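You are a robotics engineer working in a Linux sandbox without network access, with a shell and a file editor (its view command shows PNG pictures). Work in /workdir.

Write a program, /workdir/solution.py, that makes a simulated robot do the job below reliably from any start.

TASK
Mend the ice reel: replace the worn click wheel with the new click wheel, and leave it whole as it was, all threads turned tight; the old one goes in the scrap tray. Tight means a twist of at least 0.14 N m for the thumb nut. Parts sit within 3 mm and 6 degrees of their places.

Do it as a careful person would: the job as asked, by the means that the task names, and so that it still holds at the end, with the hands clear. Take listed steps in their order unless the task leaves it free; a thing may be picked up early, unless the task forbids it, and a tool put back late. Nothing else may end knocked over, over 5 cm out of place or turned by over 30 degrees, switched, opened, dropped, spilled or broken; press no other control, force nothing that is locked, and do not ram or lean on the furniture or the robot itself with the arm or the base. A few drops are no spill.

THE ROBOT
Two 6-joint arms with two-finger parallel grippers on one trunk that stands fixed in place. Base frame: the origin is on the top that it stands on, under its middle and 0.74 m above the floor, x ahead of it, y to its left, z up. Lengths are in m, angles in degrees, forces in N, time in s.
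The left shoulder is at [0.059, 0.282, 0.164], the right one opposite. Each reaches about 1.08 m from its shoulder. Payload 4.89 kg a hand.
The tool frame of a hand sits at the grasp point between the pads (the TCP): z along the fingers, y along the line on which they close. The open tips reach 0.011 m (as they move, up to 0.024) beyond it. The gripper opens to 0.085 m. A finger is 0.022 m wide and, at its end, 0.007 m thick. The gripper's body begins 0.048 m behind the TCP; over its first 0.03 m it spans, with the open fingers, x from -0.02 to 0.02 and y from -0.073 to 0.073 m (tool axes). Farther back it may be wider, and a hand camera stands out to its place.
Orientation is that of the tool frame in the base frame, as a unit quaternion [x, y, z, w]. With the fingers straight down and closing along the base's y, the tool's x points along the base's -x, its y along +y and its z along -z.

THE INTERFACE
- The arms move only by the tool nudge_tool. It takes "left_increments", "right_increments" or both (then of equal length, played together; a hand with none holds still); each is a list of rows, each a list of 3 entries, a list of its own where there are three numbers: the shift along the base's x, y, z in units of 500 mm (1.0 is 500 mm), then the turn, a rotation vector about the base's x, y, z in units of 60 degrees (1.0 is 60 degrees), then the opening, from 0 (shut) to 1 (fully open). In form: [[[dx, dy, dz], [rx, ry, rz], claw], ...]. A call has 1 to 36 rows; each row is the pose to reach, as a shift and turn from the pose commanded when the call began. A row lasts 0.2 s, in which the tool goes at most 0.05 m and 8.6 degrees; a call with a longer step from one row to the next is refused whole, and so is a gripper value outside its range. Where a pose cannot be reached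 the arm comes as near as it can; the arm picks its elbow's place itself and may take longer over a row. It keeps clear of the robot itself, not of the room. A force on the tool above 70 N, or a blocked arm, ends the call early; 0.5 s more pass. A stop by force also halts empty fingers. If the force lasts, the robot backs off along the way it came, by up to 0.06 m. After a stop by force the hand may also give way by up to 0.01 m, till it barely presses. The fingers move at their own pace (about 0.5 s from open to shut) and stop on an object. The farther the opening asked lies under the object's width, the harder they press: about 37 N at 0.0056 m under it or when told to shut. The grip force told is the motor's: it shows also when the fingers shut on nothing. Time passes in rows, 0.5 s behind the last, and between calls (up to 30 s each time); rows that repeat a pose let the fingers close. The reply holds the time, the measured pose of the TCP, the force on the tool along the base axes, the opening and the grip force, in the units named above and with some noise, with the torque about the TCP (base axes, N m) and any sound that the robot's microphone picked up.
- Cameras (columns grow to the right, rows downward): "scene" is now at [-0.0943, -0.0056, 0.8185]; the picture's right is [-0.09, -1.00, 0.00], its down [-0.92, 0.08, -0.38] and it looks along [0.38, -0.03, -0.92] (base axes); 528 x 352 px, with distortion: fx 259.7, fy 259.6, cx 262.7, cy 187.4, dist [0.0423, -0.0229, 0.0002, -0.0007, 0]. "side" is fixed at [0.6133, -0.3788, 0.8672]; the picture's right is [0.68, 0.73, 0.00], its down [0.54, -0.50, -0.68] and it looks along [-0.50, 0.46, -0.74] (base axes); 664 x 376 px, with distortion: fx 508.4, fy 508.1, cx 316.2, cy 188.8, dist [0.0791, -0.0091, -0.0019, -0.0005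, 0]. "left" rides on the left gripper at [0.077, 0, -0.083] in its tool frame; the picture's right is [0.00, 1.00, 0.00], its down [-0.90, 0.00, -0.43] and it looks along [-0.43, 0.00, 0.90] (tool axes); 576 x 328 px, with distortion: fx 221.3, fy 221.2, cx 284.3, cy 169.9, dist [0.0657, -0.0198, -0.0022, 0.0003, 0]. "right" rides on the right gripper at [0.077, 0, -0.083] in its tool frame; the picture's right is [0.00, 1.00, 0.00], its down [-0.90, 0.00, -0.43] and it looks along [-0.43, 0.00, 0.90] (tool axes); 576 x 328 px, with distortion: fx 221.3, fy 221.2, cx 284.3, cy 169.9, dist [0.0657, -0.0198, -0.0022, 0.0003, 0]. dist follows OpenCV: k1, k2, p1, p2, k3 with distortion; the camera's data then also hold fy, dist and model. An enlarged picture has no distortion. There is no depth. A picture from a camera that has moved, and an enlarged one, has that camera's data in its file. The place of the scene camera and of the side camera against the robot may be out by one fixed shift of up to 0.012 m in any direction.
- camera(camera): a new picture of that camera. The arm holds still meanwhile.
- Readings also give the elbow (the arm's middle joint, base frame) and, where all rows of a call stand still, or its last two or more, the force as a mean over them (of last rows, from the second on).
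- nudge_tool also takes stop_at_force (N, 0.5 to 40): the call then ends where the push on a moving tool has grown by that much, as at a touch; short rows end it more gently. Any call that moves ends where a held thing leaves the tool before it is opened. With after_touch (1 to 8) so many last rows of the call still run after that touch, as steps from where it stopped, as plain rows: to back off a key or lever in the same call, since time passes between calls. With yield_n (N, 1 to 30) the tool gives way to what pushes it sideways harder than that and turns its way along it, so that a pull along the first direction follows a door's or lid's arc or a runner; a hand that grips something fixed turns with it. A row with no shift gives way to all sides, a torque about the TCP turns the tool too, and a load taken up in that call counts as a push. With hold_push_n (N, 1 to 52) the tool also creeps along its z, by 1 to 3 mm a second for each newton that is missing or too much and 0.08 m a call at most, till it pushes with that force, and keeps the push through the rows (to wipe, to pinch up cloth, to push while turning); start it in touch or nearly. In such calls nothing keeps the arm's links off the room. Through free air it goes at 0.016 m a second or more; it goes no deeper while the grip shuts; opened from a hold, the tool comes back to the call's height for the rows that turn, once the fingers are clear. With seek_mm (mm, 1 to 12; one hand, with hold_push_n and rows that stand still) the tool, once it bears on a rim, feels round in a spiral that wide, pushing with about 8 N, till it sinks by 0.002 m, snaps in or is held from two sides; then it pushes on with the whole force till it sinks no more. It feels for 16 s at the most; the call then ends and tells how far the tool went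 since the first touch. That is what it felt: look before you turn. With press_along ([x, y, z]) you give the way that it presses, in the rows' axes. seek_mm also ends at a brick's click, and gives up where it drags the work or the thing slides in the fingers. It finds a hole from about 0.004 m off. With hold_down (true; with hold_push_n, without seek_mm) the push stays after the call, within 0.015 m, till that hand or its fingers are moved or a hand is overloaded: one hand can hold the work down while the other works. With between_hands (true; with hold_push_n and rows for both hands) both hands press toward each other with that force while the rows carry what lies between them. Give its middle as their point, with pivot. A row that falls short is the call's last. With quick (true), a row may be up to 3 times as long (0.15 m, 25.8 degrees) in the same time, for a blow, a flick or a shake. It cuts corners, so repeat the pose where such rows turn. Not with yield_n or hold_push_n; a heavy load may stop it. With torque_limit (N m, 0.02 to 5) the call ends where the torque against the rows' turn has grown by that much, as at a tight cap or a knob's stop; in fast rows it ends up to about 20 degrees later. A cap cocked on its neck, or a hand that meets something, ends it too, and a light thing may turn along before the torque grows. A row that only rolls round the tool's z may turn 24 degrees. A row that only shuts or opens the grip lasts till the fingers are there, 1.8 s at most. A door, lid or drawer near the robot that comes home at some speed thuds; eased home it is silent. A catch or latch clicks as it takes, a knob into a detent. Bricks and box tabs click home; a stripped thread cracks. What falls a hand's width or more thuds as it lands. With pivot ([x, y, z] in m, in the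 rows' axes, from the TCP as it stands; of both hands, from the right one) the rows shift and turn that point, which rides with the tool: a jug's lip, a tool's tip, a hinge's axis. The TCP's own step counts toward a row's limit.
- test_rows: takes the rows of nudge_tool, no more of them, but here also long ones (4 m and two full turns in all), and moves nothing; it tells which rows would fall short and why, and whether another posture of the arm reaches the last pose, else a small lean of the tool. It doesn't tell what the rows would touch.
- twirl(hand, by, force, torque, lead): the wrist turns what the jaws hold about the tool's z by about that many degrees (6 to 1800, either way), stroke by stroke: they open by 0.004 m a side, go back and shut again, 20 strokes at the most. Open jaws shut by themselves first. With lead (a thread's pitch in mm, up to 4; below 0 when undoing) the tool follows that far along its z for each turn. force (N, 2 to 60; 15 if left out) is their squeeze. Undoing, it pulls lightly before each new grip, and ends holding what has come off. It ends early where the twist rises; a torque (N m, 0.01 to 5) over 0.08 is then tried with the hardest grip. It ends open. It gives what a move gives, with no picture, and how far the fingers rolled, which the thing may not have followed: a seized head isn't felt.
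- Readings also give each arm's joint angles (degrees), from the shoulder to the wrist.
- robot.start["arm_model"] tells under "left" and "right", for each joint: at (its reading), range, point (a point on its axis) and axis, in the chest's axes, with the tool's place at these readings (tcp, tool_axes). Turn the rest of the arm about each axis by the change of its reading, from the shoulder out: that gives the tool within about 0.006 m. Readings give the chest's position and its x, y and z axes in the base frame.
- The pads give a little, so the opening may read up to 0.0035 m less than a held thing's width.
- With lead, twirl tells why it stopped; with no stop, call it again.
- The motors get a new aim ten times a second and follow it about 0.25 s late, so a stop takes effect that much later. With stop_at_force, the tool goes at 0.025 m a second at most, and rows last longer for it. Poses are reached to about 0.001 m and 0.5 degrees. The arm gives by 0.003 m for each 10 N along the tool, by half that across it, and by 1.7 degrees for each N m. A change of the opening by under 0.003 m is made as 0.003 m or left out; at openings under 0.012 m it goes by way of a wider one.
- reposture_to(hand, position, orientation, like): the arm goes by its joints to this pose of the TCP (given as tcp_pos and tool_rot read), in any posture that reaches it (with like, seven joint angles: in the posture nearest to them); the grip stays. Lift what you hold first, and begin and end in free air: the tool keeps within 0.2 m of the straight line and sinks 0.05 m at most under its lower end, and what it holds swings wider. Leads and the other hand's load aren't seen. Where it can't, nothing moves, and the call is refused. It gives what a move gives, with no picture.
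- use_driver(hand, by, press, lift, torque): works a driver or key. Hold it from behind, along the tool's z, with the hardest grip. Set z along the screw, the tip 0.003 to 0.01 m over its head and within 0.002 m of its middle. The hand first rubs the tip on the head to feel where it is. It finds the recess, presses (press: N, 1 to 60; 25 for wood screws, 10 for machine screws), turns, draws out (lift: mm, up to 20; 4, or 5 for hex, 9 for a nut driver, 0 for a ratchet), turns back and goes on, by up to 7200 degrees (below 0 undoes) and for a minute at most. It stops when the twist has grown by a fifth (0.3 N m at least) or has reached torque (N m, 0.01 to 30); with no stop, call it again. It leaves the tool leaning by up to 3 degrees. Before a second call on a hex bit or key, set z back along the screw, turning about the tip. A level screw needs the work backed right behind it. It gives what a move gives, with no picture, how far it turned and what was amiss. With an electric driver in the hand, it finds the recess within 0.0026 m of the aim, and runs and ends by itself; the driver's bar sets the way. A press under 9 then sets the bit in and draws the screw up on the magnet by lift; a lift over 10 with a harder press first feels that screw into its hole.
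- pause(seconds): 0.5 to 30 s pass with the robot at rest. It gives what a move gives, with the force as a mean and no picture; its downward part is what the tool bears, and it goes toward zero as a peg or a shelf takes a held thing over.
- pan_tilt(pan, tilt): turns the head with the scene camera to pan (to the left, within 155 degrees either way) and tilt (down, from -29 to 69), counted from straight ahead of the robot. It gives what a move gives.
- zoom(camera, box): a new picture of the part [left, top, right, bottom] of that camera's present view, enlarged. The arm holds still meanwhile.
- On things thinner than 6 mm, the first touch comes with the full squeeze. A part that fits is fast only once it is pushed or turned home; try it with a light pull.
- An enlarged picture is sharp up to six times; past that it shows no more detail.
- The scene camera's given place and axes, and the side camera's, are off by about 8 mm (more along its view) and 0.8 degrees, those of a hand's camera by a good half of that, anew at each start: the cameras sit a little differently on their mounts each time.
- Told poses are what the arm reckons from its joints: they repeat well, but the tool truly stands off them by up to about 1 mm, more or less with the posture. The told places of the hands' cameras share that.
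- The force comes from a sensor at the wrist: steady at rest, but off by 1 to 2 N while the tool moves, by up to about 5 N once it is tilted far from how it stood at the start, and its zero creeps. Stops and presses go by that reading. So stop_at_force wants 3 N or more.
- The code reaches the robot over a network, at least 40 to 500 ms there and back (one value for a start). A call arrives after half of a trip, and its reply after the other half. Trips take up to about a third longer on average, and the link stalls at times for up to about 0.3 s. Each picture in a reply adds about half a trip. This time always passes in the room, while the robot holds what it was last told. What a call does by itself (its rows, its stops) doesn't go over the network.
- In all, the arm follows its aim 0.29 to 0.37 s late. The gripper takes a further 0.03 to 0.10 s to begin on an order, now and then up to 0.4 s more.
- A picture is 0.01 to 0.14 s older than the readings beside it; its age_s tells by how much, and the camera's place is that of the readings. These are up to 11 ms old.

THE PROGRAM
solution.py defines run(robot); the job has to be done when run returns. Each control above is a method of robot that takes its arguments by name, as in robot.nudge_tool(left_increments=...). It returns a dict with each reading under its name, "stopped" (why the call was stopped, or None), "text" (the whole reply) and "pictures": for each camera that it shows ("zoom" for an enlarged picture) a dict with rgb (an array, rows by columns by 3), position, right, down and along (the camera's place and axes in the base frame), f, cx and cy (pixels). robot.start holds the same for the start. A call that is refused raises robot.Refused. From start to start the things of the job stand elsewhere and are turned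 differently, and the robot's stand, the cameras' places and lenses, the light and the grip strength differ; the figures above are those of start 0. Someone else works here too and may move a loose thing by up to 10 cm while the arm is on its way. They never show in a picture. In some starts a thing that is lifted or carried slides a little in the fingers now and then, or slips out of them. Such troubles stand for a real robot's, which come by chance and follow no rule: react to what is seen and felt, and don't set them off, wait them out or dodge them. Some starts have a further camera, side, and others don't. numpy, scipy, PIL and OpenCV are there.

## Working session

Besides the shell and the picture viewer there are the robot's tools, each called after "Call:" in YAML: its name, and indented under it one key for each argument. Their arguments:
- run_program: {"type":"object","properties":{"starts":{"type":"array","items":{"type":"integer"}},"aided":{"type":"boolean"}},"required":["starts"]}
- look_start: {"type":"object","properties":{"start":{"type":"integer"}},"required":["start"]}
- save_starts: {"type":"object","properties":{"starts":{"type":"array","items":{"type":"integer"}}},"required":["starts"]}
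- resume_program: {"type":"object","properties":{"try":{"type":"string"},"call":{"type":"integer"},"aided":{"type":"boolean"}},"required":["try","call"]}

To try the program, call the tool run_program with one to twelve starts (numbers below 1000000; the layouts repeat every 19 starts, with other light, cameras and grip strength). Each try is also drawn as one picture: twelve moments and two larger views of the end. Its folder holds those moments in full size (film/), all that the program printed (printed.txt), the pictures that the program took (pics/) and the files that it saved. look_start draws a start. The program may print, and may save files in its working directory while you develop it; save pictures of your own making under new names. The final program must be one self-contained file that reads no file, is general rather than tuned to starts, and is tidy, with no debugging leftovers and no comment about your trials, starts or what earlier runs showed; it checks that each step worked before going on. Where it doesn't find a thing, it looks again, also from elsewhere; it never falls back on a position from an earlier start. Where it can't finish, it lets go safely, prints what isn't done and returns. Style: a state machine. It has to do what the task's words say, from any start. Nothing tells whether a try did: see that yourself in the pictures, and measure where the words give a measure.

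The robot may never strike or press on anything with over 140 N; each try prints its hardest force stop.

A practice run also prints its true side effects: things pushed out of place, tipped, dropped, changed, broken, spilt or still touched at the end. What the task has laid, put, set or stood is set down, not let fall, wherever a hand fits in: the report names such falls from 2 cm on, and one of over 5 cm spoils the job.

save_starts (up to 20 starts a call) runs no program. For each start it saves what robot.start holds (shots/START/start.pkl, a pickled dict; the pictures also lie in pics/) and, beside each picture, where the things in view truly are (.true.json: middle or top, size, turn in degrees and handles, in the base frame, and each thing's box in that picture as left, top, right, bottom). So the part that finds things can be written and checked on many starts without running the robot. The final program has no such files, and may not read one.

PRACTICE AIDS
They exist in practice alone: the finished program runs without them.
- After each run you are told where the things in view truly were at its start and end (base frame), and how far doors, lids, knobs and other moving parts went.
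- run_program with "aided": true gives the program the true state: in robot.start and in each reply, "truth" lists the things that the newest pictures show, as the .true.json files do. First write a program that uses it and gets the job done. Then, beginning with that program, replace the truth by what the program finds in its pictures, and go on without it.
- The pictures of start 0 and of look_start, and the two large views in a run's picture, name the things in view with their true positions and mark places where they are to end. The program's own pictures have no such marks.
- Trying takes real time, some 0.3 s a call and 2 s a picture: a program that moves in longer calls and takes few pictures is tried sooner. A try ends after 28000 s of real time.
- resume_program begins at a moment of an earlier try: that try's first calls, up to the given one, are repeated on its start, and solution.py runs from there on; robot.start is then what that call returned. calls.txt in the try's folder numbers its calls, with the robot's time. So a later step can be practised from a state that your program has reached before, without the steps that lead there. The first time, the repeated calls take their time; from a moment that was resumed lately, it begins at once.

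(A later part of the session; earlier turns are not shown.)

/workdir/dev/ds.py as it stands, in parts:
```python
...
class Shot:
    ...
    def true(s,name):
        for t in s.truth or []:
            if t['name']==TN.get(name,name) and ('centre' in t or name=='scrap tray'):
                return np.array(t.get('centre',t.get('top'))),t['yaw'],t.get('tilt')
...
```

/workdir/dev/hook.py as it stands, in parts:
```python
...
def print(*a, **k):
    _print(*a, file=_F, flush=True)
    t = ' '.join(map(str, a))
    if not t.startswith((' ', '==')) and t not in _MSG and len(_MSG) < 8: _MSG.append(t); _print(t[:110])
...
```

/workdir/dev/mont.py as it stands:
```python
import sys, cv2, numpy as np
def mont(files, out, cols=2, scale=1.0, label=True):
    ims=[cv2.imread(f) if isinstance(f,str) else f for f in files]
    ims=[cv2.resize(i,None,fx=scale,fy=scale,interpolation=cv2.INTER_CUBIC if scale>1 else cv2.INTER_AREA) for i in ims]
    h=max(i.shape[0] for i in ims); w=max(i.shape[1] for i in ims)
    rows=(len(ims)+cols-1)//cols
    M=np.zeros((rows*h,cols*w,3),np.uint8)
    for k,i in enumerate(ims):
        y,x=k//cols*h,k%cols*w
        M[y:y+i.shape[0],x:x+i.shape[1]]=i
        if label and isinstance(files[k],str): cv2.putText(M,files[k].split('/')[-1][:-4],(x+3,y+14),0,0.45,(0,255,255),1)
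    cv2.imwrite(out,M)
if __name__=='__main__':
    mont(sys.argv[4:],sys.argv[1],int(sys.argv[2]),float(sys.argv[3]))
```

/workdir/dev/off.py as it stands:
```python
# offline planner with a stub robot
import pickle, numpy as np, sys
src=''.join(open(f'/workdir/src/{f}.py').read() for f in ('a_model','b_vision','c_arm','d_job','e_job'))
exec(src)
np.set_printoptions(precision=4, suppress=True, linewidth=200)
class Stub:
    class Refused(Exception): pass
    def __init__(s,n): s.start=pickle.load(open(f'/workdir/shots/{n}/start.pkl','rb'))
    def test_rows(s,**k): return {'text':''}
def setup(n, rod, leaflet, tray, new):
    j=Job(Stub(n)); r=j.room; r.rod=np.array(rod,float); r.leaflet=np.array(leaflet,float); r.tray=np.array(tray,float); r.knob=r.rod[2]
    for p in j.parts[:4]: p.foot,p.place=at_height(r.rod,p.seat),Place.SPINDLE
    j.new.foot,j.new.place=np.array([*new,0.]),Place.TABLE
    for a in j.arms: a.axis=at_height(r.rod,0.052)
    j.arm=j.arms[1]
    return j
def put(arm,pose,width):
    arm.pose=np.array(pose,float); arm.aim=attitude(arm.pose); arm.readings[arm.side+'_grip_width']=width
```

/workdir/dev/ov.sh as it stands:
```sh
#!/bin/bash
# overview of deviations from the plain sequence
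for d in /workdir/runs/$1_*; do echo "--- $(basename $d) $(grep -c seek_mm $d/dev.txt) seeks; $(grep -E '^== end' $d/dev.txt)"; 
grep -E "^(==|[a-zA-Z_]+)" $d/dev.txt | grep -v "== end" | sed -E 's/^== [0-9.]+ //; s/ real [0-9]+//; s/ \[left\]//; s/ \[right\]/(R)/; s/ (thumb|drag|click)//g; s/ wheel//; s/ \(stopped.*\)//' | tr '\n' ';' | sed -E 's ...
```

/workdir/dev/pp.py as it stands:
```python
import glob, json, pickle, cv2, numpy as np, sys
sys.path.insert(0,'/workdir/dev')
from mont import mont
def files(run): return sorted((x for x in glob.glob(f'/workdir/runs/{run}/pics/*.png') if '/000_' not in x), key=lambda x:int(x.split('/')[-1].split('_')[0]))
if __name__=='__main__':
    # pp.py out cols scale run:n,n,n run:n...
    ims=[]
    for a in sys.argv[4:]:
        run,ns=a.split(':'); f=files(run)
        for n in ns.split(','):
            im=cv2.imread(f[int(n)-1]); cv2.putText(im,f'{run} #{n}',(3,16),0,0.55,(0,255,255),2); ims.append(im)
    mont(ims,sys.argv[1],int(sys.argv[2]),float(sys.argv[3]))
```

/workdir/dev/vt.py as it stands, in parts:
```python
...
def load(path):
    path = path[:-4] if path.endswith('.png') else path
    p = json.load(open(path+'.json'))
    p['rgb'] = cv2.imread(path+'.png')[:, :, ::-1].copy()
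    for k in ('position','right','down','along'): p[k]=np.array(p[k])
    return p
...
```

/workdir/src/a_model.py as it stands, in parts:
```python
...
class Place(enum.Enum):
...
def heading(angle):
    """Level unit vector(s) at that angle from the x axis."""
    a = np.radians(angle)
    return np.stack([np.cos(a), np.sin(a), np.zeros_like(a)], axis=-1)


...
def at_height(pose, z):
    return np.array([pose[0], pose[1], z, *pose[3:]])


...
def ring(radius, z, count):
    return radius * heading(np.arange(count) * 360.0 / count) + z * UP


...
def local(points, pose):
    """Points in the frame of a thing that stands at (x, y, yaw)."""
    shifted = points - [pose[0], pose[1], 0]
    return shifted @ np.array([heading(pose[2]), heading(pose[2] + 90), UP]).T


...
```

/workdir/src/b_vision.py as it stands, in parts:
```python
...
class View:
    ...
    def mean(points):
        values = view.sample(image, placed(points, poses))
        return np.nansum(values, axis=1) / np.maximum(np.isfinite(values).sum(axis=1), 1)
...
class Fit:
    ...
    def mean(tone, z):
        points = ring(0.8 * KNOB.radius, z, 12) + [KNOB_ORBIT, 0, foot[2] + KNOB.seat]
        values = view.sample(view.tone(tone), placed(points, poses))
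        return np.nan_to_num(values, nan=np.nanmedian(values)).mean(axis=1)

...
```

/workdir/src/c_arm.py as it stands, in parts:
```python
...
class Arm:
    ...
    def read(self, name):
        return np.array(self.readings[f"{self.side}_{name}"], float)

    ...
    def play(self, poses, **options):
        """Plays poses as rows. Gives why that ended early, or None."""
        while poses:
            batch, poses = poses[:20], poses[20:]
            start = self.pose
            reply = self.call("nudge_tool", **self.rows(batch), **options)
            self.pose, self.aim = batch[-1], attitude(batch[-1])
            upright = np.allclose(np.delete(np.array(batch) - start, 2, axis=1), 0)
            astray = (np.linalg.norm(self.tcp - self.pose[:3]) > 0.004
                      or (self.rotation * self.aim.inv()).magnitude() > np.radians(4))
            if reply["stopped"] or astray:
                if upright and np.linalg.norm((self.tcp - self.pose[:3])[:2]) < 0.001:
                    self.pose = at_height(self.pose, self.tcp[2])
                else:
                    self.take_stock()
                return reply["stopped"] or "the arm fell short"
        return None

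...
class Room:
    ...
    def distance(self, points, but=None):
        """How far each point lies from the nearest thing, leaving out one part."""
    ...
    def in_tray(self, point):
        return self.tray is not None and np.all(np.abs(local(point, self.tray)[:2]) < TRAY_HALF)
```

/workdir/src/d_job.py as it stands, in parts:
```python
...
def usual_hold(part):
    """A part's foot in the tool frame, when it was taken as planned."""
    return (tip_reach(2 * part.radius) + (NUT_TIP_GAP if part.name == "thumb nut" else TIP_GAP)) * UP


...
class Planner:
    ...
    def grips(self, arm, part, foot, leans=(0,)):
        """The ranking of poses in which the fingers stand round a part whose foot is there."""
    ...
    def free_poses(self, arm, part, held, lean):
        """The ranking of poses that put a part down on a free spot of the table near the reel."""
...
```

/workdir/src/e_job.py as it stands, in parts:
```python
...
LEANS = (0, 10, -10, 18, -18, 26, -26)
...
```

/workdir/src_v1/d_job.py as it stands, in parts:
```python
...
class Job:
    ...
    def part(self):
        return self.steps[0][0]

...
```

Call:
run_program:
  starts: [1140,1141,1142,1143,1145,1147,1149,1151,1156,1154,1144,1157]
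  aided: true

```text
start 1140: the program ran to its end; ended at 790 s after 236 calls; force stops 0; side effects: none; picture: runs/015_start1140/film.png
truly, at the start (base frame, m): new click wheel middle [0.239, 0.038, 0.005], turned -116.0 degrees; reel spool middle [0.18, 0.07, 0.069], turned -90.0 degrees; drag collar middle [0.18, 0.07, 0.079], turned -90.0 degrees; thumb nut middle [0.18, 0.07, 0.093], turned -90.0 degrees; scrap tray top [0.25, -0.154, 0.004], turned -38.0 degrees; reel leaflet middle [0.504, -0.002, 0.133], turned -91.0 degrees; scrap tray middle [0.25, -0.154, 0.012], turned -38.0 degrees
truly, at the end (base frame, m): new click wheel middle [0.18, 0.07, 0.047], turned 151.0 degrees; reel spool middle [0.18, 0.07, 0.069], turned -90.0 degrees; thumb nut middle [0.18, 0.07, 0.093], turned 11.0 degrees; worn click wheel middle [0.25, -0.155, 0.009], turned -174.0 degrees; scrap tray top [0.25, -0.154, 0.004], turned -38.0 degrees; reel leaflet middle [0.504, -0.002, 0.133], turned -91.0 degrees; lake window right casement middle [0.77, 0.431, 0.648], turned to 0.0 degrees (shut 0.0, open 60.0)
truly, parts that move: lake window right casement turns from 0 (shut) to 60 (open) degrees: 0 at the start, 0 to 0 on the way, 0 at the end
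The reel is mended, and its thumb nut is tight with 0.22 N m.

start 1141: the program ran to its end; ended at 828 s after 234 calls; force stops 0; side effects: none; picture: runs/015_start1141/film.png
truly, at the start (base frame, m): new click wheel middle [0.354, -0.392, 0.005], turned -69.0 degrees; reel spool middle [0.23, -0.08, 0.069], turned -90.0 degrees; drag collar middle [0.23, -0.08, 0.079], turned -90.0 degrees; thumb nut middle [0.23, -0.08, 0.093], turned -90.0 degrees; scrap tray top [0.241, -0.23, 0.004], turned 37.0 degrees; reel leaflet middle [0.551, -0.191, 0.133], turned -89.0 degrees; lake window left casement middle [0.819, -0.131, 0.648], turned to 0.0 degrees (shut 0.0, open 60.0)
truly, at the end (base frame, m): new click wheel middle [0.23, -0.08, 0.047], turned -90.0 degrees; reel spool middle [0.23, -0.08, 0.069], turned -90.0 degrees; drag collar middle [0.23, -0.08, 0.079], turned -74.0 degrees; thumb nut middle [0.23, -0.08, 0.093], turned -3.0 degrees; worn click wheel middle [0.256, -0.21, 0.009], turned 141.0 degrees; scrap tray top [0.241, -0.23, 0.004], turned 37.0 degrees; lake window right casement middle [0.819, 0.281, 0.648], turned to 0.0 degrees (shut 0.0, open 60.0)
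truly, parts that move: lake window left casement turns from 0 (shut) to 60 (open) degrees: 0 at the start, 0 to 0 on the way, 0 at the end; tackle window right casement turns from 0 (shut) to 60 (open) degrees: 0 at the start, 0 to 0 on the way, 0 at the end; lake window right casement turns from 0 (shut) to 60 (open) degrees: 0 at the start, 0 to 0 on the way, 0 at the end
The reel is mended, and its thumb nut is tight with 0.21 N m.

start 1142: the program ran to its end; ended at 801 s after 252 calls; force stops 0; side effects: none; picture: runs/015_start1142/film.png
truly, at the start (base frame, m): new click wheel middle [0.304, 0.008, 0.005], turned 97.0 degrees; reel spool middle [0.23, 0.02, 0.069], turned -90.0 degrees; drag collar middle [0.23, 0.02, 0.079], turned -90.0 degrees; thumb nut middle [0.23, 0.02, 0.093], turned -90.0 degrees; scrap tray top [0.22, -0.32, 0.004], turned -90.0 degrees; reel leaflet middle [0.487, 0.073, 0.133], turned -81.0 degrees; tackle window right casement middle [0.819, -0.469, 0.648], turned to 0.0 degrees (shut 0.0, open 60.0)
truly, at the end (base frame, m): new click wheel middle [0.23, 0.02, 0.047], turned -30.0 degrees; reel spool middle [0.23, 0.02, 0.069], turned -90.0 degrees; drag collar middle [0.23, 0.02, 0.079], turned -90.0 degrees; thumb nut middle [0.23, 0.02, 0.093], turned 11.0 degrees; worn click wheel middle [0.217, -0.311, 0.009], turned -112.0 degrees; scrap tray top [0.22, -0.32, 0.004], turned -90.0 degrees; reel leaflet middle [0.487, 0.073, 0.133], turned -81.0 degrees
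truly, parts that move: tackle window right casement turns from 0 (shut) to 60 (open) degrees: 0 at the start, 0 to 0 on the way, 0 at the end; lake window left casement turns from 0 (shut) to 60 (open) degrees: 0 at the start, 0 to 0 on the way, 0 at the end
The reel is mended, and its thumb nut is tight with 0.21 N m.

start 1143: the program ran to its end; ended at 913 s after 302 calls; force stops 0; side effects: none; picture: runs/015_start1143/film.png
truly, at the start (base frame, m): new click wheel middle [0.261, -0.237, 0.005], turned 33.0 degrees; reel spool middle [0.33, -0.03, 0.069], turned -90.0 degrees; drag collar middle [0.33, -0.03, 0.079], turned -90.0 degrees; thumb nut middle [0.33, -0.03, 0.093], turned -90.0 degrees; scrap tray top [0.32, -0.37, 0.004], turned -90.0 degrees; reel leaflet middle [0.595, -0.143, 0.133], turned -84.0 degrees; scrap tray middle [0.32, -0.37, 0.012], turned -90.0 degrees
truly, at the end (base frame, m): new click wheel middle [0.33, -0.03, 0.047], turned 70.0 degrees; reel spool middle [0.33, -0.03, 0.069], turned -92.0 degrees; drag collar middle [0.33, -0.03, 0.079], turned -30.0 degrees; thumb nut middle [0.33, -0.03, 0.093], turned -13.0 degrees; worn click wheel middle [0.318, -0.373, 0.009], turned -111.0 degrees; scrap tray top [0.32, -0.37, 0.004], turned -90.0 degrees; reel leaflet middle [0.595, -0.143, 0.133], turned -84.0 degrees
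grasp: the fingers did not shut on the new click wheel
set_aside: something is in the way of the new click wheel
The reel is mended, and its thumb nut is tight with 0.22 N m.

start 1145: the program ran to its end; ended at 779 s after 234 calls; force stops 0; side effects: none; picture: runs/015_start1145/film.png
truly, at the start (base frame, m): new click wheel middle [0.345, -0.246, 0.005], turned 142.0 degrees; reel spool middle [0.28, -0.13, 0.069], turned -90.0 degrees; drag collar middle [0.28, -0.13, 0.079], turned -90.0 degrees; thumb nut middle [0.28, -0.13, 0.093], turned -90.0 degrees; worn click wheel middle [0.28, -0.13, 0.047], turned -90.0 degrees; scrap tray top [0.27, -0.47, 0.004], turned -90.0 degrees; reel leaflet middle [0.507, -0.087, 0.133], turned -90.0 degrees; scrap tray middle [0.27, -0.47, 0.012], turned -90.0 degrees
truly, at the end (base frame, m): new click wheel middle [0.28, -0.13, 0.047], turned 91.0 degrees; reel spool middle [0.28, -0.13, 0.069], turned -90.0 degrees; drag collar middle [0.28, -0.131, 0.079], turned -90.0 degrees; thumb nut middle [0.28, -0.13, 0.093], turned 5.0 degrees; worn click wheel middle [0.264, -0.456, 0.009], turned -96.0 degrees; scrap tray top [0.27, -0.47, 0.004], turned -90.0 degrees; reel leaflet middle [0.507, -0.087, 0.133], turned -90.0 degrees
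The reel is mended, and its thumb nut is tight with 0.22 N m.

start 1147: the program ran to its end; ended at 751 s after 226 calls; force stops 0; side effects: none; picture: runs/015_start1147/film.png
truly, at the start (base frame, m): new click wheel middle [0.399, -0.232, 0.005], turned 96.0 degrees; reel spool middle [0.28, 0.02, 0.069], turned -90.0 degrees; drag collar middle [0.28, 0.02, 0.079], turned -90.0 degrees; thumb nut middle [0.28, 0.02, 0.093], turned -90.0 degrees; scrap tray top [0.27, -0.32, 0.004], turned -90.0 degrees; reel leaflet middle [0.492, 0.059, 0.133], turned -94.0 degrees; scrap tray middle [0.27, -0.32, 0.012], turned -90.0 degrees
truly, at the end (base frame, m): new click wheel middle [0.28, 0.02, 0.047], turned 50.0 degrees; reel spool middle [0.28, 0.02, 0.069], turned -90.0 degrees; drag collar middle [0.28, 0.02, 0.079], turned -90.0 degrees; thumb nut middle [0.28, 0.02, 0.093], turned -3.0 degrees; worn click wheel middle [0.272, -0.317, 0.009], turned -47.0 degrees; scrap tray top [0.27, -0.32, 0.004], turned -90.0 degrees; reel leaflet middle [0.492, 0.059, 0.133], turned -94.0 degrees
The reel is mended, and its thumb nut is tight with 0.22 N m.

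start 1149: the program ran to its end; ended at 798 s after 237 calls; force stops 0; side effects: none; picture: runs/015_start1149/film.png
truly, at the start (base frame, m): new click wheel middle [0.171, -0.341, 0.005], turned 155.0 degrees; reel spool middle [0.23, -0.08, 0.069], turned -90.0 degrees; drag collar middle [0.23, -0.08, 0.079], turned -90.0 degrees; thumb nut middle [0.23, -0.08, 0.093], turned -90.0 degrees; scrap tray top [0.322, -0.327, 0.004], turned -74.0 degrees; reel leaflet middle [0.488, 0.025, 0.133], turned -103.0 degrees; scrap tray middle [0.322, -0.327, 0.012], turned -74.0 degrees
truly, at the end (base frame, m): new click wheel middle [0.23, -0.08, 0.047], turned 91.0 degrees; reel spool middle [0.23, -0.08, 0.069], turned -90.0 degrees; drag collar middle [0.23, -0.08, 0.079], turned -102.0 degrees; thumb nut middle [0.23, -0.08, 0.093], turned 1.0 degrees; worn click wheel middle [0.32, -0.323, 0.009], turned -14.0 degrees; scrap tray top [0.322, -0.327, 0.004], turned -74.0 degrees; reel leaflet middle [0.488, 0.025, 0.133], turned -103.0 degrees; lake window right casement middle [0.819, 0.281, 0.648], turned to 0.0 degrees (shut 0.0, open 60.0)
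truly, parts that move: lake window right casement turns from 0 (shut) to 60 (open) degrees: 0 at the start, 0 to 0 on the way, 0 at the end; tackle window right casement turns from 0 (shut) to 60 (open) degrees: 0 at the start, 0 to 0 on the way, 0 at the end
The reel is mended, and its thumb nut is tight with 0.23 N m.

start 1151: the program ran to its end; ended at 795 s after 224 calls; force stops 0; side effects: none; picture: runs/015_start1151/film.png
truly, at the start (base frame, m): new click wheel middle [0.276, 0.045, 0.005], turned 38.0 degrees; reel spool middle [0.33, -0.03, 0.069], turned -90.0 degrees; drag collar middle [0.33, -0.03, 0.079], turned -90.0 degrees; thumb nut middle [0.33, -0.03, 0.093], turned -90.0 degrees; scrap tray top [0.32, -0.37, 0.004], turned -90.0 degrees; reel leaflet middle [0.582, 0.005, 0.133], turned -100.0 degrees; tackle window right casement middle [0.919, -0.519, 0.648], turned to 0.0 degrees (shut 0.0, open 60.0)
truly, at the end (base frame, m): new click wheel middle [0.33, -0.03, 0.047], turned -50.0 degrees; reel spool middle [0.33, -0.03, 0.069], turned -90.0 degrees; drag collar middle [0.33, -0.03, 0.079], turned -105.0 degrees; thumb nut middle [0.33, -0.03, 0.093], turned 8.0 degrees; worn click wheel middle [0.317, -0.375, 0.009], turned -112.0 degrees; scrap tray top [0.32, -0.37, 0.004], turned -90.0 degrees; reel leaflet middle [0.582, 0.005, 0.133], turned -100.0 degrees
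truly, parts that move: tackle window right casement turns from 0 (shut) to 60 (open) degrees: 0 at the start, 0 to 0 on the way, 0 at the end
The reel is mended, and its thumb nut is tight with 0.23 N m.

start 1156: the program ran to its end; ended at 768 s after 238 calls; force stops 0; side effects: none; picture: runs/015_start1156/film.png
truly, at the start (base frame, m): new click wheel middle [0.324, 0.04, 0.005], turned -19.0 degrees; reel spool middle [0.23, 0.02, 0.069], turned -90.0 degrees; drag collar middle [0.23, 0.02, 0.079], turned -90.0 degrees; thumb nut middle [0.23, 0.02, 0.093], turned -90.0 degrees; scrap tray top [0.22, -0.32, 0.004], turned -90.0 degrees; reel leaflet middle [0.474, 0.135, 0.133], turned -92.0 degrees; lake window left casement middle [0.819, -0.031, 0.648], turned to 0.0 degrees (shut 0.0, open 60.0)
truly, at the end (base frame, m): new click wheel middle [0.23, 0.02, 0.047], turned -69.0 degrees; reel spool middle [0.23, 0.02, 0.069], turned -89.0 degrees; drag collar middle [0.23, 0.02, 0.079], turned -105.0 degrees; thumb nut middle [0.23, 0.02, 0.093], turned -3.0 degrees; worn click wheel middle [0.22, -0.311, 0.009], turned -113.0 degrees; scrap tray top [0.22, -0.32, 0.004], turned -90.0 degrees; reel leaflet middle [0.474, 0.135, 0.133], turned -92.0 degrees
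truly, parts that move: lake window left casement turns from 0 (shut) to 60 (open) degrees: 0 at the start, 0 to 0 on the way, 0 at the end
The reel is mended, and its thumb nut is tight with 0.22 N m.

start 1154: the program ran to its end; ended at 836 s after 223 calls; force stops 0; side effects: none; picture: runs/015_start1154/film.png
truly, at the start (base frame, m): new click wheel middle [0.347, 0.002, 0.005], turned 149.0 degrees; reel spool middle [0.28, 0.02, 0.069], turned -90.0 degrees; drag collar middle [0.28, 0.02, 0.079], turned -90.0 degrees; thumb nut middle [0.28, 0.02, 0.093], turned -90.0 degrees; scrap tray top [0.27, -0.32, 0.004], turned -90.0 degrees; reel leaflet middle [0.534, 0.003, 0.133], turned -96.0 degrees; scrap tray middle [0.27, -0.32, 0.012], turned -90.0 degrees
truly, at the end (base frame, m): new click wheel middle [0.28, 0.02, 0.047], turned 51.0 degrees; reel spool middle [0.28, 0.02, 0.069], turned -90.0 degrees; drag collar middle [0.28, 0.02, 0.079], turned -90.0 degrees; thumb nut middle [0.28, 0.02, 0.093], turned -7.0 degrees; worn click wheel middle [0.269, -0.318, 0.009], turned -44.0 degrees; scrap tray top [0.27, -0.32, 0.004], turned -90.0 degrees; reel leaflet middle [0.534, 0.003, 0.133], turned -96.0 degrees
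The reel is mended, and its thumb nut is tight with 0.21 N m.

start 1144: the program ran to its end; ended at 819 s after 272 calls; force stops 0; side effects: none; picture: runs/015_start1144/film.png
truly, at the start (base frame, m): new click wheel middle [0.302, -0.257, 0.005], turned 125.0 degrees; reel spool middle [0.23, 0.02, 0.069], turned -90.0 degrees; drag collar middle [0.23, 0.02, 0.079], turned -90.0 degrees; thumb nut middle [0.23, 0.02, 0.093], turned -90.0 degrees; scrap tray top [0.345, -0.039, 0.004], turned 100.0 degrees; reel leaflet middle [0.545, 0.045, 0.133], turned -88.0 degrees; scrap tray middle [0.345, -0.039, 0.012], turned 100.0 degrees; lake window left casement middle [0.819, -0.031, 0.648], turned to 0.0 degrees (shut 0.0, open 60.0)
truly, at the end (base frame, m): new click wheel middle [0.23, 0.02, 0.047], turned 130.0 degrees; reel spool middle [0.23, 0.02, 0.069], turned -90.0 degrees; drag collar middle [0.23, 0.02, 0.079], turned -105.0 degrees; thumb nut middle [0.23, 0.02, 0.093], turned 12.0 degrees; worn click wheel middle [0.341, -0.033, 0.009], turned -82.0 degrees; scrap tray top [0.345, -0.039, 0.004], turned 100.0 degrees; reel leaflet middle [0.545, 0.045, 0.133], turned -88.0 degrees
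truly, parts that move: lake window left casement turns from 0 (shut) to 60 (open) degrees: 0 at the start, 0 to 0 on the way, 0 at the end; tackle window right casement turns from 0 (shut) to 60 (open) degrees: 0 at the start, 0 to 0 on the way, 0 at the end
fit: a move ended early (stopped in row 4 (left hand): the held thing left the tool; the commanded pose is now
The reel is mended, and its thumb nut is tight with 0.22 N m.

start 1157: the program ran to its end; ended at 829 s after 252 calls; force stops 0; side effects: none; picture: runs/015_start1157/film.png
truly, at the start (base frame, m): new click wheel middle [0.232, -0.131, 0.005], turned 70.0 degrees; reel spool middle [0.33, 0.02, 0.069], turned -90.0 degrees; drag collar middle [0.33, 0.02, 0.079], turned -90.0 degrees; thumb nut middle [0.33, 0.02, 0.093], turned -90.0 degrees; scrap tray top [0.32, -0.32, 0.004], turned -90.0 degrees; reel leaflet middle [0.623, -0.09, 0.133], turned -83.0 degrees; scrap tray middle [0.32, -0.32, 0.012], turned -90.0 degrees
truly, at the end (base frame, m): new click wheel middle [0.33, 0.02, 0.047], turned 50.0 degrees; reel spool middle [0.33, 0.02, 0.069], turned -89.0 degrees; drag collar middle [0.33, 0.02, 0.079], turned -90.0 degrees; thumb nut middle [0.33, 0.02, 0.093], turned -11.0 degrees; worn click wheel middle [0.32, -0.325, 0.009], turned -112.0 degrees; scrap tray top [0.32, -0.32, 0.004], turned -90.0 degrees
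The reel is mended, and its thumb nut is tight with 0.21 N m.
```

```bash
cd /workdir && dev/ov.sh 015 500; c() { cut -c1-200 | sed 's/nudge_tool //'; }; echo; awk '/grasp new click wheel/,/grasp spool/' runs/015_start1143/dev.txt | c | grep -v has_tone | uniq | head -44; echo;  grep -B6 -A10 "left the tool" runs/015_start1144/dev.txt | c | grep -v has_tone | head -18
```

```text
--- 015_start1140 0 seeks; == end real 828 pictures 43
S N C P W w p c n OK 0.22 N m.;

--- 015_start1141 0 seeks; == end real 819 pictures 43
S N C P W w p c n OK 0.21 N m.;

--- 015_start1142 0 seeks; == end real 831 pictures 43
S N C P W w p c n OK 0.21 N m.;

--- 015_start1143 1 seeks; == end real 946 pictures 51
S N C P W grasp new;grasp: the fingers did not shut on the new;recover new;locate new;w set_aside new;set_aside: something is in the way of the new;recover new;set_aside new;set_aside: something is in the way of the new;recover new;set_aside new;set_aside: something is in the way of the new;recover new;set_aside new;set_aside: something is in the way of the new;recover new;set_aside new;set_aside: something is in the way of the new;recover new;set_aside new;set_aside: something is in the way of 

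--- 015_start1144 0 seeks; == end real 844 pictures 47
S N C P W w fit: a move ended early;recover new;locate new;grasp new;lift new;fit new;p c n OK 0.22 N m.;

--- 015_start1145 0 seeks; == end real 809 pictures 43
S N C P W w p c n OK 0.22 N m.;

--- 015_start1147 0 seeks; == end real 819 pictures 43
S N C P W w p c n OK 0.22 N m.;

--- 015_start1149 0 seeks; == end real 833 pictures 45
S N C P W grasp new;lift new;set_aside new;w p c n OK 0.23 N m.;

--- 015_start1151 0 seeks; == end real 790 pictures 43
S N C P W w p c n OK 0.23 N m.;

--- 015_start1154 0 seeks; == end real 838 pictures 43
S N C P W w p c n OK 0.21 N m.;

--- 015_start1156 0 seeks; == end real 765 pictures 43
S N C P W w p c n OK 0.22 N m.;

--- 015_start1157 0 seeks; == end real 859 pictures 47
S N C P W w grasp spool;locate spool;p c n OK 0.21 N m.;


== 413.2 grasp new click wheel [left] real 439
    approach left [  0.2611  -0.2363   0.0243 -45.       0.    ] of 154 merit 0.0178
    fit_part #29 new click wheel mid [ 0.2607 -0.2369  0.005 ] tilt 0.0 spin 8.8 m 0.62 true ([0.261, -0.237, 0.005], 33.0, 0)
    fit_part #29 new click wheel mid [ 0.2606 -0.2369  0.005 ] tilt 0.0 spin 8.8 m 0.62 true ([0.261, -0.237, 0.005], 33.0, 0)
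      424.9 {'stop_at_force': 5.0} p [0.2604, -0.2372, 0.0239] F [-0.3, 0.5, 0.0] Tz 0.01 w 0.054 : 
grasp: the fingers did not shut on the new click wheel
== 427.0 recover new click wheel [left] real 458
== 432.6 locate new click wheel [left] real 462
    fit_part #30 new click wheel mid [ 0.33   -0.0292  0.076 ] tilt 0.0 spin -4.6 m 0.17 true ([0.312, -0.246, 0.005], 35.0, 0)
    fit_part #32 new click wheel mid [ 0.3182 -0.374   0.009 ] tilt 0.0 spin 5.1 m 0.45 true ([0.312, -0.246, 0.005], 35.0, 0)
    fit_part #32 new click wheel mid [ 0.3182 -0.374   0.009 ] tilt 0.0 spin 5.3 m 0.45 true ([0.312, -0.246, 0.005], 35.0, 0)
    fit_part #33 new click wheel mid [ 0.3126 -0.2461  0.005 ] tilt 0.0 spin -8.4 m 0.60 true ([0.312, -0.246, 0.005], 35.0, 0)
    fit_part #33 new click wheel mid [ 0.3126 -0.246   0.005 ] tilt 0.0 spin -8.4 m 0.61 true ([0.312, -0.246, 0.005], 35.0, 0)
== 445.2 grasp new click wheel [left] real 480
    approach left [   0.3126   -0.246     0.0243 -135.        0.    ] of 98 merit 0.0116
    fit_part #34 new click wheel mid [ 0.3118 -0.2454  0.005 ] tilt 0.0 spin -8.5 m 0.59 true ([0.312, -0.246, 0.005], 35.0, 0)
      459.7 {'stop_at_force': 5.0} p [0.3117, -0.2454, 0.0247] F [0.0, 0.6, 0.1] Tz 0.02 w 0.054 : 
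== 461.6 lift new click wheel [left] real 496
== 463.1 fit new click wheel [left] real 497
    fit_part #35 new click wheel mid [ 0.3295 -0.028   0.1156] tilt 21.6 spin -7.3 m 0.38 true ([0.33, -0.03, 0.116], 73.0, 37)
    hold mm [-0.   0.  24.7] -> [-0.   0.  24.7] w 0.0368
== 466.2 set_aside new click wheel [left] real 504
    approach left [  0.42    -0.165    0.0247 -60.       0.    ] of 18 merit 0.0389
      473.0 {'stop_at_force': 5.0} p [0.4201, -0.165, 0.0366] F [-0.1, 0.2, 0.7] Tz 0.0 w 0.0368 : stopped in row 8 (left hand): touch
set_aside: something is in the way of the new click wheel
== 473.0 recover new click wheel [left] real 513
      477.6 {'stop_at_force': 25.0} p [0.4196, -0.1646, 0.1147] F [0.2, 0.3, -0.4] Tz 0.0 w 0.0368 : 
      480.1 {'stop_at_force': 25.0} p [0.4196, -0.1646, 0.15] F [0.2, 0.5, -0.2] Tz -0.02 w 0.0368 : 
== 480.1 set_aside new click wheel [left] real 521
    approach left [0.36   0.225  0.0247 0.     0.    ] of 18 merit 0.0351
      486.7 {'stop_at_force': 5.0} p [0.3596, 0.2251, 0.0357] F [0.0, 0.5, 0.3] Tz 0.0 w 0.0368 : stopped in row 8 (left hand): touch
set_aside: something is in the way of the new click wheel
== 486.7 recover new click wheel [left] real 529
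      491.4 {'stop_at_force': 25.0} p [0.3595, 0.2253, 0.1147] F [0.2, 0.1, -0.3] Tz 0.0 w 0.0368 : 
      493.9 {'stop_at_force': 25.0} p [0.3593, 0.2253, 0.1501] F [0.2, 0.6, -0.3] Tz -0.01 w 0.0368 : 
== 493.9 set_aside new click wheel [left] real 537
    approach left [  0.21    -0.105    0.0247 -60.       0.    ] of 18 merit 0.0347
      500.5 {'stop_at_force': 5.0} p [0.21, -0.1052, 0.0354] F [0.1, 0.3, 1.4] Tz 0.01 w 0.0368 : stopped in row 8 (left hand): touch
set_aside: something is in the way of the new click wheel
== 500.5 recover new click wheel [left] real 545
      505.2 {'stop_at_force': 25.0} p [0.2106, -0.1051, 0.1144] F [-0.1, 0.5, -0.5] Tz -0.01 w 0.0368 : 
      507.6 {'stop_at_force': 25.0} p [0.2101, -0.1048, 0.1502] F [0.2, 0.5, -0.6] Tz 0.0 w 0.0368 : 
== 507.6 set_aside new click wheel [left] real 554
    approach left [  0.42     0.       0.0247 -30.       0.    ] of 18 merit 0.0332

    fit_part #29 new click wheel mid [ 0.3025 -0.2569  0.005 ] tilt 0.0 spin 1.5 m 0.62 true ([0.302, -0.257, 0.005], 125.0, 0)
      428.5 {'stop_at_force': 5.0} p [0.3024, -0.2564, 0.0245] F [-0.3, -0.2, 0.5] Tz 0.02 w 0.0536 : 
== 430.4 lift new click wheel [left] real 461
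== 431.9 fit new click wheel [left] real 462
      433.5 {} p [0.301, -0.2488, 0.1492] F [-0.3, -0.5, -0.1] Tz 0.02 w 0.0 : stopped in row 4 (left hand): the held thing left the tool; the commanded pose is now the measured one
fit: a move ended early (stopped in row 4 (left hand): the held thing left the tool; the commanded pose is now the measured one)
== 433.5 recover new click wheel [left] real 464
== 437.8 locate new click wheel [left] real 467
    fit_part #30 new click wheel mid [0.2298 0.0198 0.0788] tilt 0.0 spin -1.6 m 0.16 true ([0.303, -0.257, 0.005], 151.0, 0)
    fit_part #32 new click wheel mid [ 0.3033 -0.2576  0.005 ] tilt 0.0 spin 7.0 m 0.61 true ([0.303, -0.257, 0.005], 151.0, 0)
    fit_part #32 new click wheel mid [ 0.3034 -0.2577  0.005 ] tilt 0.0 spin 7.2 m 0.61 true ([0.303, -0.257, 0.005], 151.0, 0)
== 449.7 grasp new click wheel [left] real 483
    approach left [  0.3033  -0.2576   0.0243 -60.       0.    ] of 154 merit 0.0180
    fit_part #33 new click wheel mid [ 0.3033 -0.257   0.005 ] tilt 0.0 spin 7.2 m 0.60 true ([0.303, -0.257, 0.005], 151.0, 0)
```

```bash
cd /workdir && c() { cut -c1-200 | sed 's/nudge_tool //'; }; awk '/grasp new click wheel/,/grasp spool/' runs/015_start1143/dev.txt | c | grep -v has_tone | uniq | grep -E "stop_at_force': 5|fit_part|hold|seek" | sed -n 14,40p; python3 dev/pp.py /tmp/a.png 2 1.0 015_start1143:34,35; grep -h "hold mm" runs/01[45]_*/{dev,printed}.txt 2>/dev/null | wc -l; python3 - <<'EOF'
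import pickle,glob,numpy as np
for d in sorted(glob.glob('/workdir/runs/01[45]_*')):
    for e in pickle.load(open(d+'/log.pkl','rb')):
        if e['fn']=='hold' and e['true'] and (e['true'][2]>1 or np.linalg.norm(e['before']-e['after'])>0.002):
            print(d[-12:],e['part'],np.round(e['before']*1000,1),np.round(e['after']*1000,1),'true tilt',e['true'][2],'fit',round(np.degrees(np.arccos(min(1,e['fits'][-1][1][2]))),1))
EOF
```

```text
      486.7 {'stop_at_force': 5.0} p [0.3596, 0.2251, 0.0357] F [0.0, 0.5, 0.3] Tz 0.0 w 0.0368 : stopped in row 8 (left hand): touch
      500.5 {'stop_at_force': 5.0} p [0.21, -0.1052, 0.0354] F [0.1, 0.3, 1.4] Tz 0.01 w 0.0368 : stopped in row 8 (left hand): touch
      513.5 {'stop_at_force': 5.0} p [0.42, 0.0004, 0.0348] F [0.0, 0.4, 0.1] Tz 0.01 w 0.0368 : stopped in row 8 (left hand): touch
      526.6 {'stop_at_force': 5.0} p [0.4353, -0.2698, 0.0345] F [-0.3, 0.1, 1.2] Tz 0.01 w 0.0368 : stopped in row 8 (left hand): touch
      541.2 {'stop_at_force': 5.0} p [0.4652, 0.2552, 0.0341] F [0.0, 0.4, 0.2] Tz 0.0 w 0.0368 : stopped in row 8 (left hand): touch
      555.5 {'stop_at_force': 5.0} p [0.1494, 0.0897, 0.0333] F [-0.3, 0.6, 0.2] Tz 0.01 w 0.0368 : stopped in row 8 (left hand): touch
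    fit_part #36 new click wheel mid [0.147  0.0906 0.005 ] tilt 0.0 spin 10.8 m 0.59 true ([0.147, 0.091, 0.005], 74.0, 0)
    fit_part #37 new click wheel mid [0.1476 0.0908 0.005 ] tilt 0.0 spin -8.8 m 0.64 true ([0.147, 0.091, 0.005], 74.0, 0)
      593.4 {'stop_at_force': 5.0} p [0.1471, 0.0915, 0.0245] F [-0.1, -0.1, 0.3] Tz -0.02 w 0.054 : 
    fit_part #38 new click wheel mid [ 0.3298 -0.0298  0.1176] tilt 0.2 spin 11.3 m 0.50 true ([0.33, -0.03, 0.117], 75.0, 0)
    hold mm [ 0.7 -0.  24.5] -> [ 0.7 -0.  24.5] w 0.0368
    fit_part #39 new click wheel mid [ 0.3307 -0.0303  0.0487] tilt 0.0 spin 6.1 m 0.50 true ([0.33, -0.03, 0.047], 70.0, 0)
93
/014_start10 thumb nut [-0.1 -0.  27. ] [ 0.4 -0.  23.5] true tilt 0 fit 0.3
/014_start14 spool [ 0.5  0.  20.5] [ 1.1  0.  24.2] true tilt 0 fit 0.6
/014_start18 thumb nut [ 0.3  0.  27.3] [-0.   0.1 25.2] true tilt 0 fit 0.2
15_start1143 new click wheel [-0.   0.  24.7] [-0.   0.  24.7] true tilt 37 fit 21.6
15_start1147 spool [ 0.2  0.  21.5] [ 0.2  0.  32.3] true tilt 1 fit 1.8
```

View /tmp/a.png

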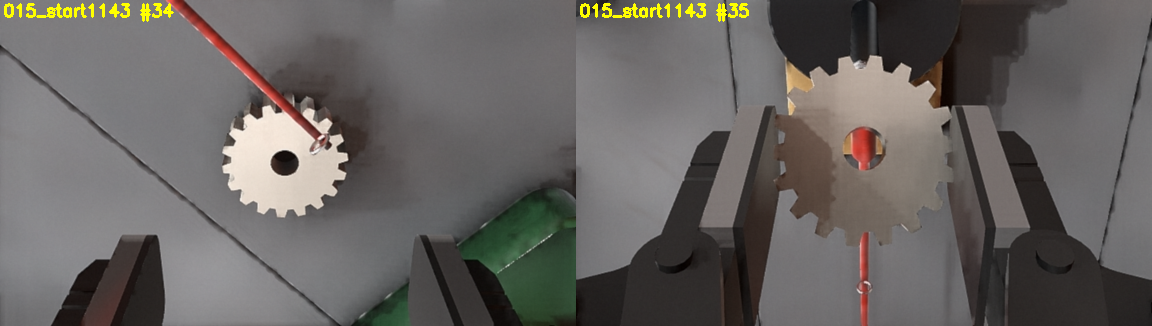

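```bash
cd /workdir && ls shots | tr '\n' ' '; python3 - <<'EOF'
import re,glob,json
# layout table from the shots' truth
L={}
for n in range(19):
    T={}
    for f in glob.glob(f'/workdir/shots/{n}/pics/*.true.json'):
        j=json.load(open(f)); j=j if isinstance(j,list) else j.get('things',j)
        for t in j:
            T.setdefault(t['name'],t)
    g=lambda k:(T[k].get('centre',T[k].get('top'))[:2]+[T[k]['yaw']]) if k in T else None
    L[n]=dict(rod=g('reel spool') or g('thumb nut'),leaflet=g('reel leaflet'),tray=g('scrap tray'),new=g('new click wheel'))
    if any(v is None for v in L[n].values()): print(n,L[n])
json.dump(L,open('/workdir/dev/layouts.json','w'))
import pickle
print([ (n,round(pickle.load(open(f'/workdir/shots/{n}/start.pkl','rb'))['arm_model']['left']['point'][0][1],2)) for n in range(19)])
EOF
```

```text
0 1 10 11 12 13 14 15 16 17 18 2 3 4 5 6 7 8 9 [(0, 0.42), (1, 0.42), (2, 0.42), (3, 0.42), (4, 0.42), (5, 0.42), (6, 0.42), (7, 0.42), (8, 0.42), (9, 0.42), (10, 0.42), (11, 0.42), (12, 0.42), (13, 0.42), (14, 0.42), (15, 0.42), (16, 0.42), (17, 0.42), (18, 0.42)]
```

```bash
cd /workdir && cat > dev/t8.py <<'EOF'
exec(open('/workdir/dev/off.py').read())
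import json,time
L=json.load(open('/workdir/dev/layouts.json'))
rng=np.random.default_rng(0)
def mk(n):
    l=L[str(n)]; lf=list(l['leaflet']); lf[2]+=90
    return setup(n,l['rod'],lf,l['tray'],l['new'][:2])
def free(j,part,foot):
    pts=np.vstack([ring(part.radius,z,24) for z in (0.002,min(part.height,0.02))])+foot
    rod=j.room.rod; p=local(pts,rod)
    blank=(p[:,0]>0.083)&(np.abs(p[:,1])<0.05)&(p[:,0]<0.26)
    sv=j.room.rod; d=j.room.distance(pts,part)
    j.room.rod=None; d2=j.room.distance(pts,part); j.room.rod=sv
    d=np.where(blank&(part.height<0.02),d2,d)
    base=min(np.linalg.norm((foot-a.shoulder)[:2]) for a in j.arms)-0.08-part.radius
    return min(d.min(),base)>0.005 and not j.room.in_tray(foot)
if __name__=='__main__':
  tot={}; t0=time.time()
  for n in range(19):
    j=mk(n); a=j.arm; spots={}
    for p in (j.nut,j.collar,j.spool):
        p.place=Place.HAND; r=j.planner.free_poses(a,p,usual_hold(p),0); p.foot=at_height(r[0][1][:3],0); p.place=Place.TABLE
    j.worn.foot,j.worn.place=at_height(j.room.tray,0.004),Place.TRAY
    out=[]
    for p in (j.new,j.spool,j.collar,j.nut):
        home=p.foot.copy(); k=0
        while k<(12 if p is j.new else 4):
            f=home+rng.uniform(0.04,0.1)*heading(rng.uniform(0,360))
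            if not free(j,p,f): continue
            k+=1; p.foot=f
            ok=any(j.planner.grips(x,p,f,(0,)) for x in j.arms) or any(j.planner.grips(x,p,f,LEANS) for x in j.arms)
            tot.setdefault(p.name,[]).append(bool(ok))
            if not ok: out.append((p.name[:5],np.round(f[:2],3).tolist(),np.round(local(f,j.room.rod)[:2],3).tolist()))
        p.foot,p.place=at_height(j.room.rod,p.seat),Place.SPINDLE
    print(n,out,flush=True)
  print({k:(np.mean(v).round(2),len(v)) for k,v in tot.items()}, time.time()-t0)
EOF
timeout 560 python3 dev/t8.py
```

```text
0 []
1 []
2 []
3 []
4 []
5 []
6 []
7 []
8 []
9 []
10 []
11 [('drag ', [0.106, 0.043], [-0.073, -0.224])]
12 []
13 []
14 [('thumb', [0.096, 0.066], [-0.046, -0.184])]
15 []
16 []
17 [('drag ', [0.356, -0.081], [0.101, 0.026])]
18 [('drag ', [0.111, 0.01], [-0.04, -0.169])]
{'new click wheel': (np.float64(1.0), 228), 'spool': (np.float64(1.0), 76), 'drag collar': (np.float64(0.96), 76), 'thumb nut': (np.float64(0.99), 76)} 89.46022820472717
```

```bash
cd /workdir && c() { cut -c1-170 | sed 's/nudge_tool //'; }; for r in 014_start14 013_start1; do grep -E "knob_heading|== .*(grasp spool|fit spool|tighten)|approach" runs/$r/printed.txt | c | tail -11 | head -9; python3 - <<EOF
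import pickle
print([(e['state'],t['yaw']) for e in pickle.load(open('/workdir/runs/$r/log.pkl','rb')) if e['fn']=='pic' for t in e['truth'] if t['name']=='reel spool'][-10:])
EOF
done
```

```text
    approach left [ 0.3464 -0.0001  0.0243 15.      0.    ] of 34 merit 0.0112
    approach right [ 0.3767 -0.0546  0.0243 30.      0.    ] of 114 merit 0.0180
== 574.6 grasp spool [right] real 626
    approach right [ 0.3755  0.2398  0.0208 60.      0.    ] of 139 merit 0.0179
    knob_heading #42 -46.446176989562616 true ([0.375, 0.24, 0.017], -45.0, 0)
== 591.1 fit spool [right] real 642
    knob_heading #43 -67.84974764082617 true ([0.28, 0.02, 0.125], -88.0, 0)
    knob_heading #44 -101.88694814740117 true ([0.28, 0.02, 0.069], -101.0, 0)
    approach right [ 0.1648 -0.0602  0.0251 45.      0.    ] of 106 merit 0.0179
[('fit', -101.0), ('grasp', -101.0), ('fit', -101.0), ('fit', -101.0), ('grasp', -101.0), ('start_thread', -101.0), ('tighten', -101.0), ('tighten', -101.0), ('inspect', -101.0), ('inspect', -101.0)]
    approach left [  0.23    -0.0797   0.0698 -60.       0.    ] of 20 merit 0.0057
    approach left [  0.23    -0.0797   0.0686 -60.       0.    ] of 20 merit 0.0046
== 742.5 grasp spool [left] real 702
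    approach left [  0.3457   0.1198   0.0208 -30.       0.    ] of 151 merit 0.0180
    knob_heading #55 -60.81365463335097 true ([0.345, 0.12, 0.017], -60.0, 0)
== 759.0 fit spool [left] real 716
    knob_heading #56 -90.70461854209498 true ([0.229, -0.079, 0.129], -89.0, 0)
    knob_heading #57 -85.85658088595345 true ([0.23, -0.08, 0.069], -84.0, 0)
    approach left [  0.3446   0.0151   0.0251 -45.       0.    ] of 140 merit 0.0179
[('fit', -84.0), ('fit', -84.0), ('fit', -84.0), ('grasp', -84.0), ('start_thread', -84.0), ('start_thread', -84.0), ('tighten', -84.0), ('tighten', -84.0), ('inspect', -84.0), ('inspect', -84.0)]
```

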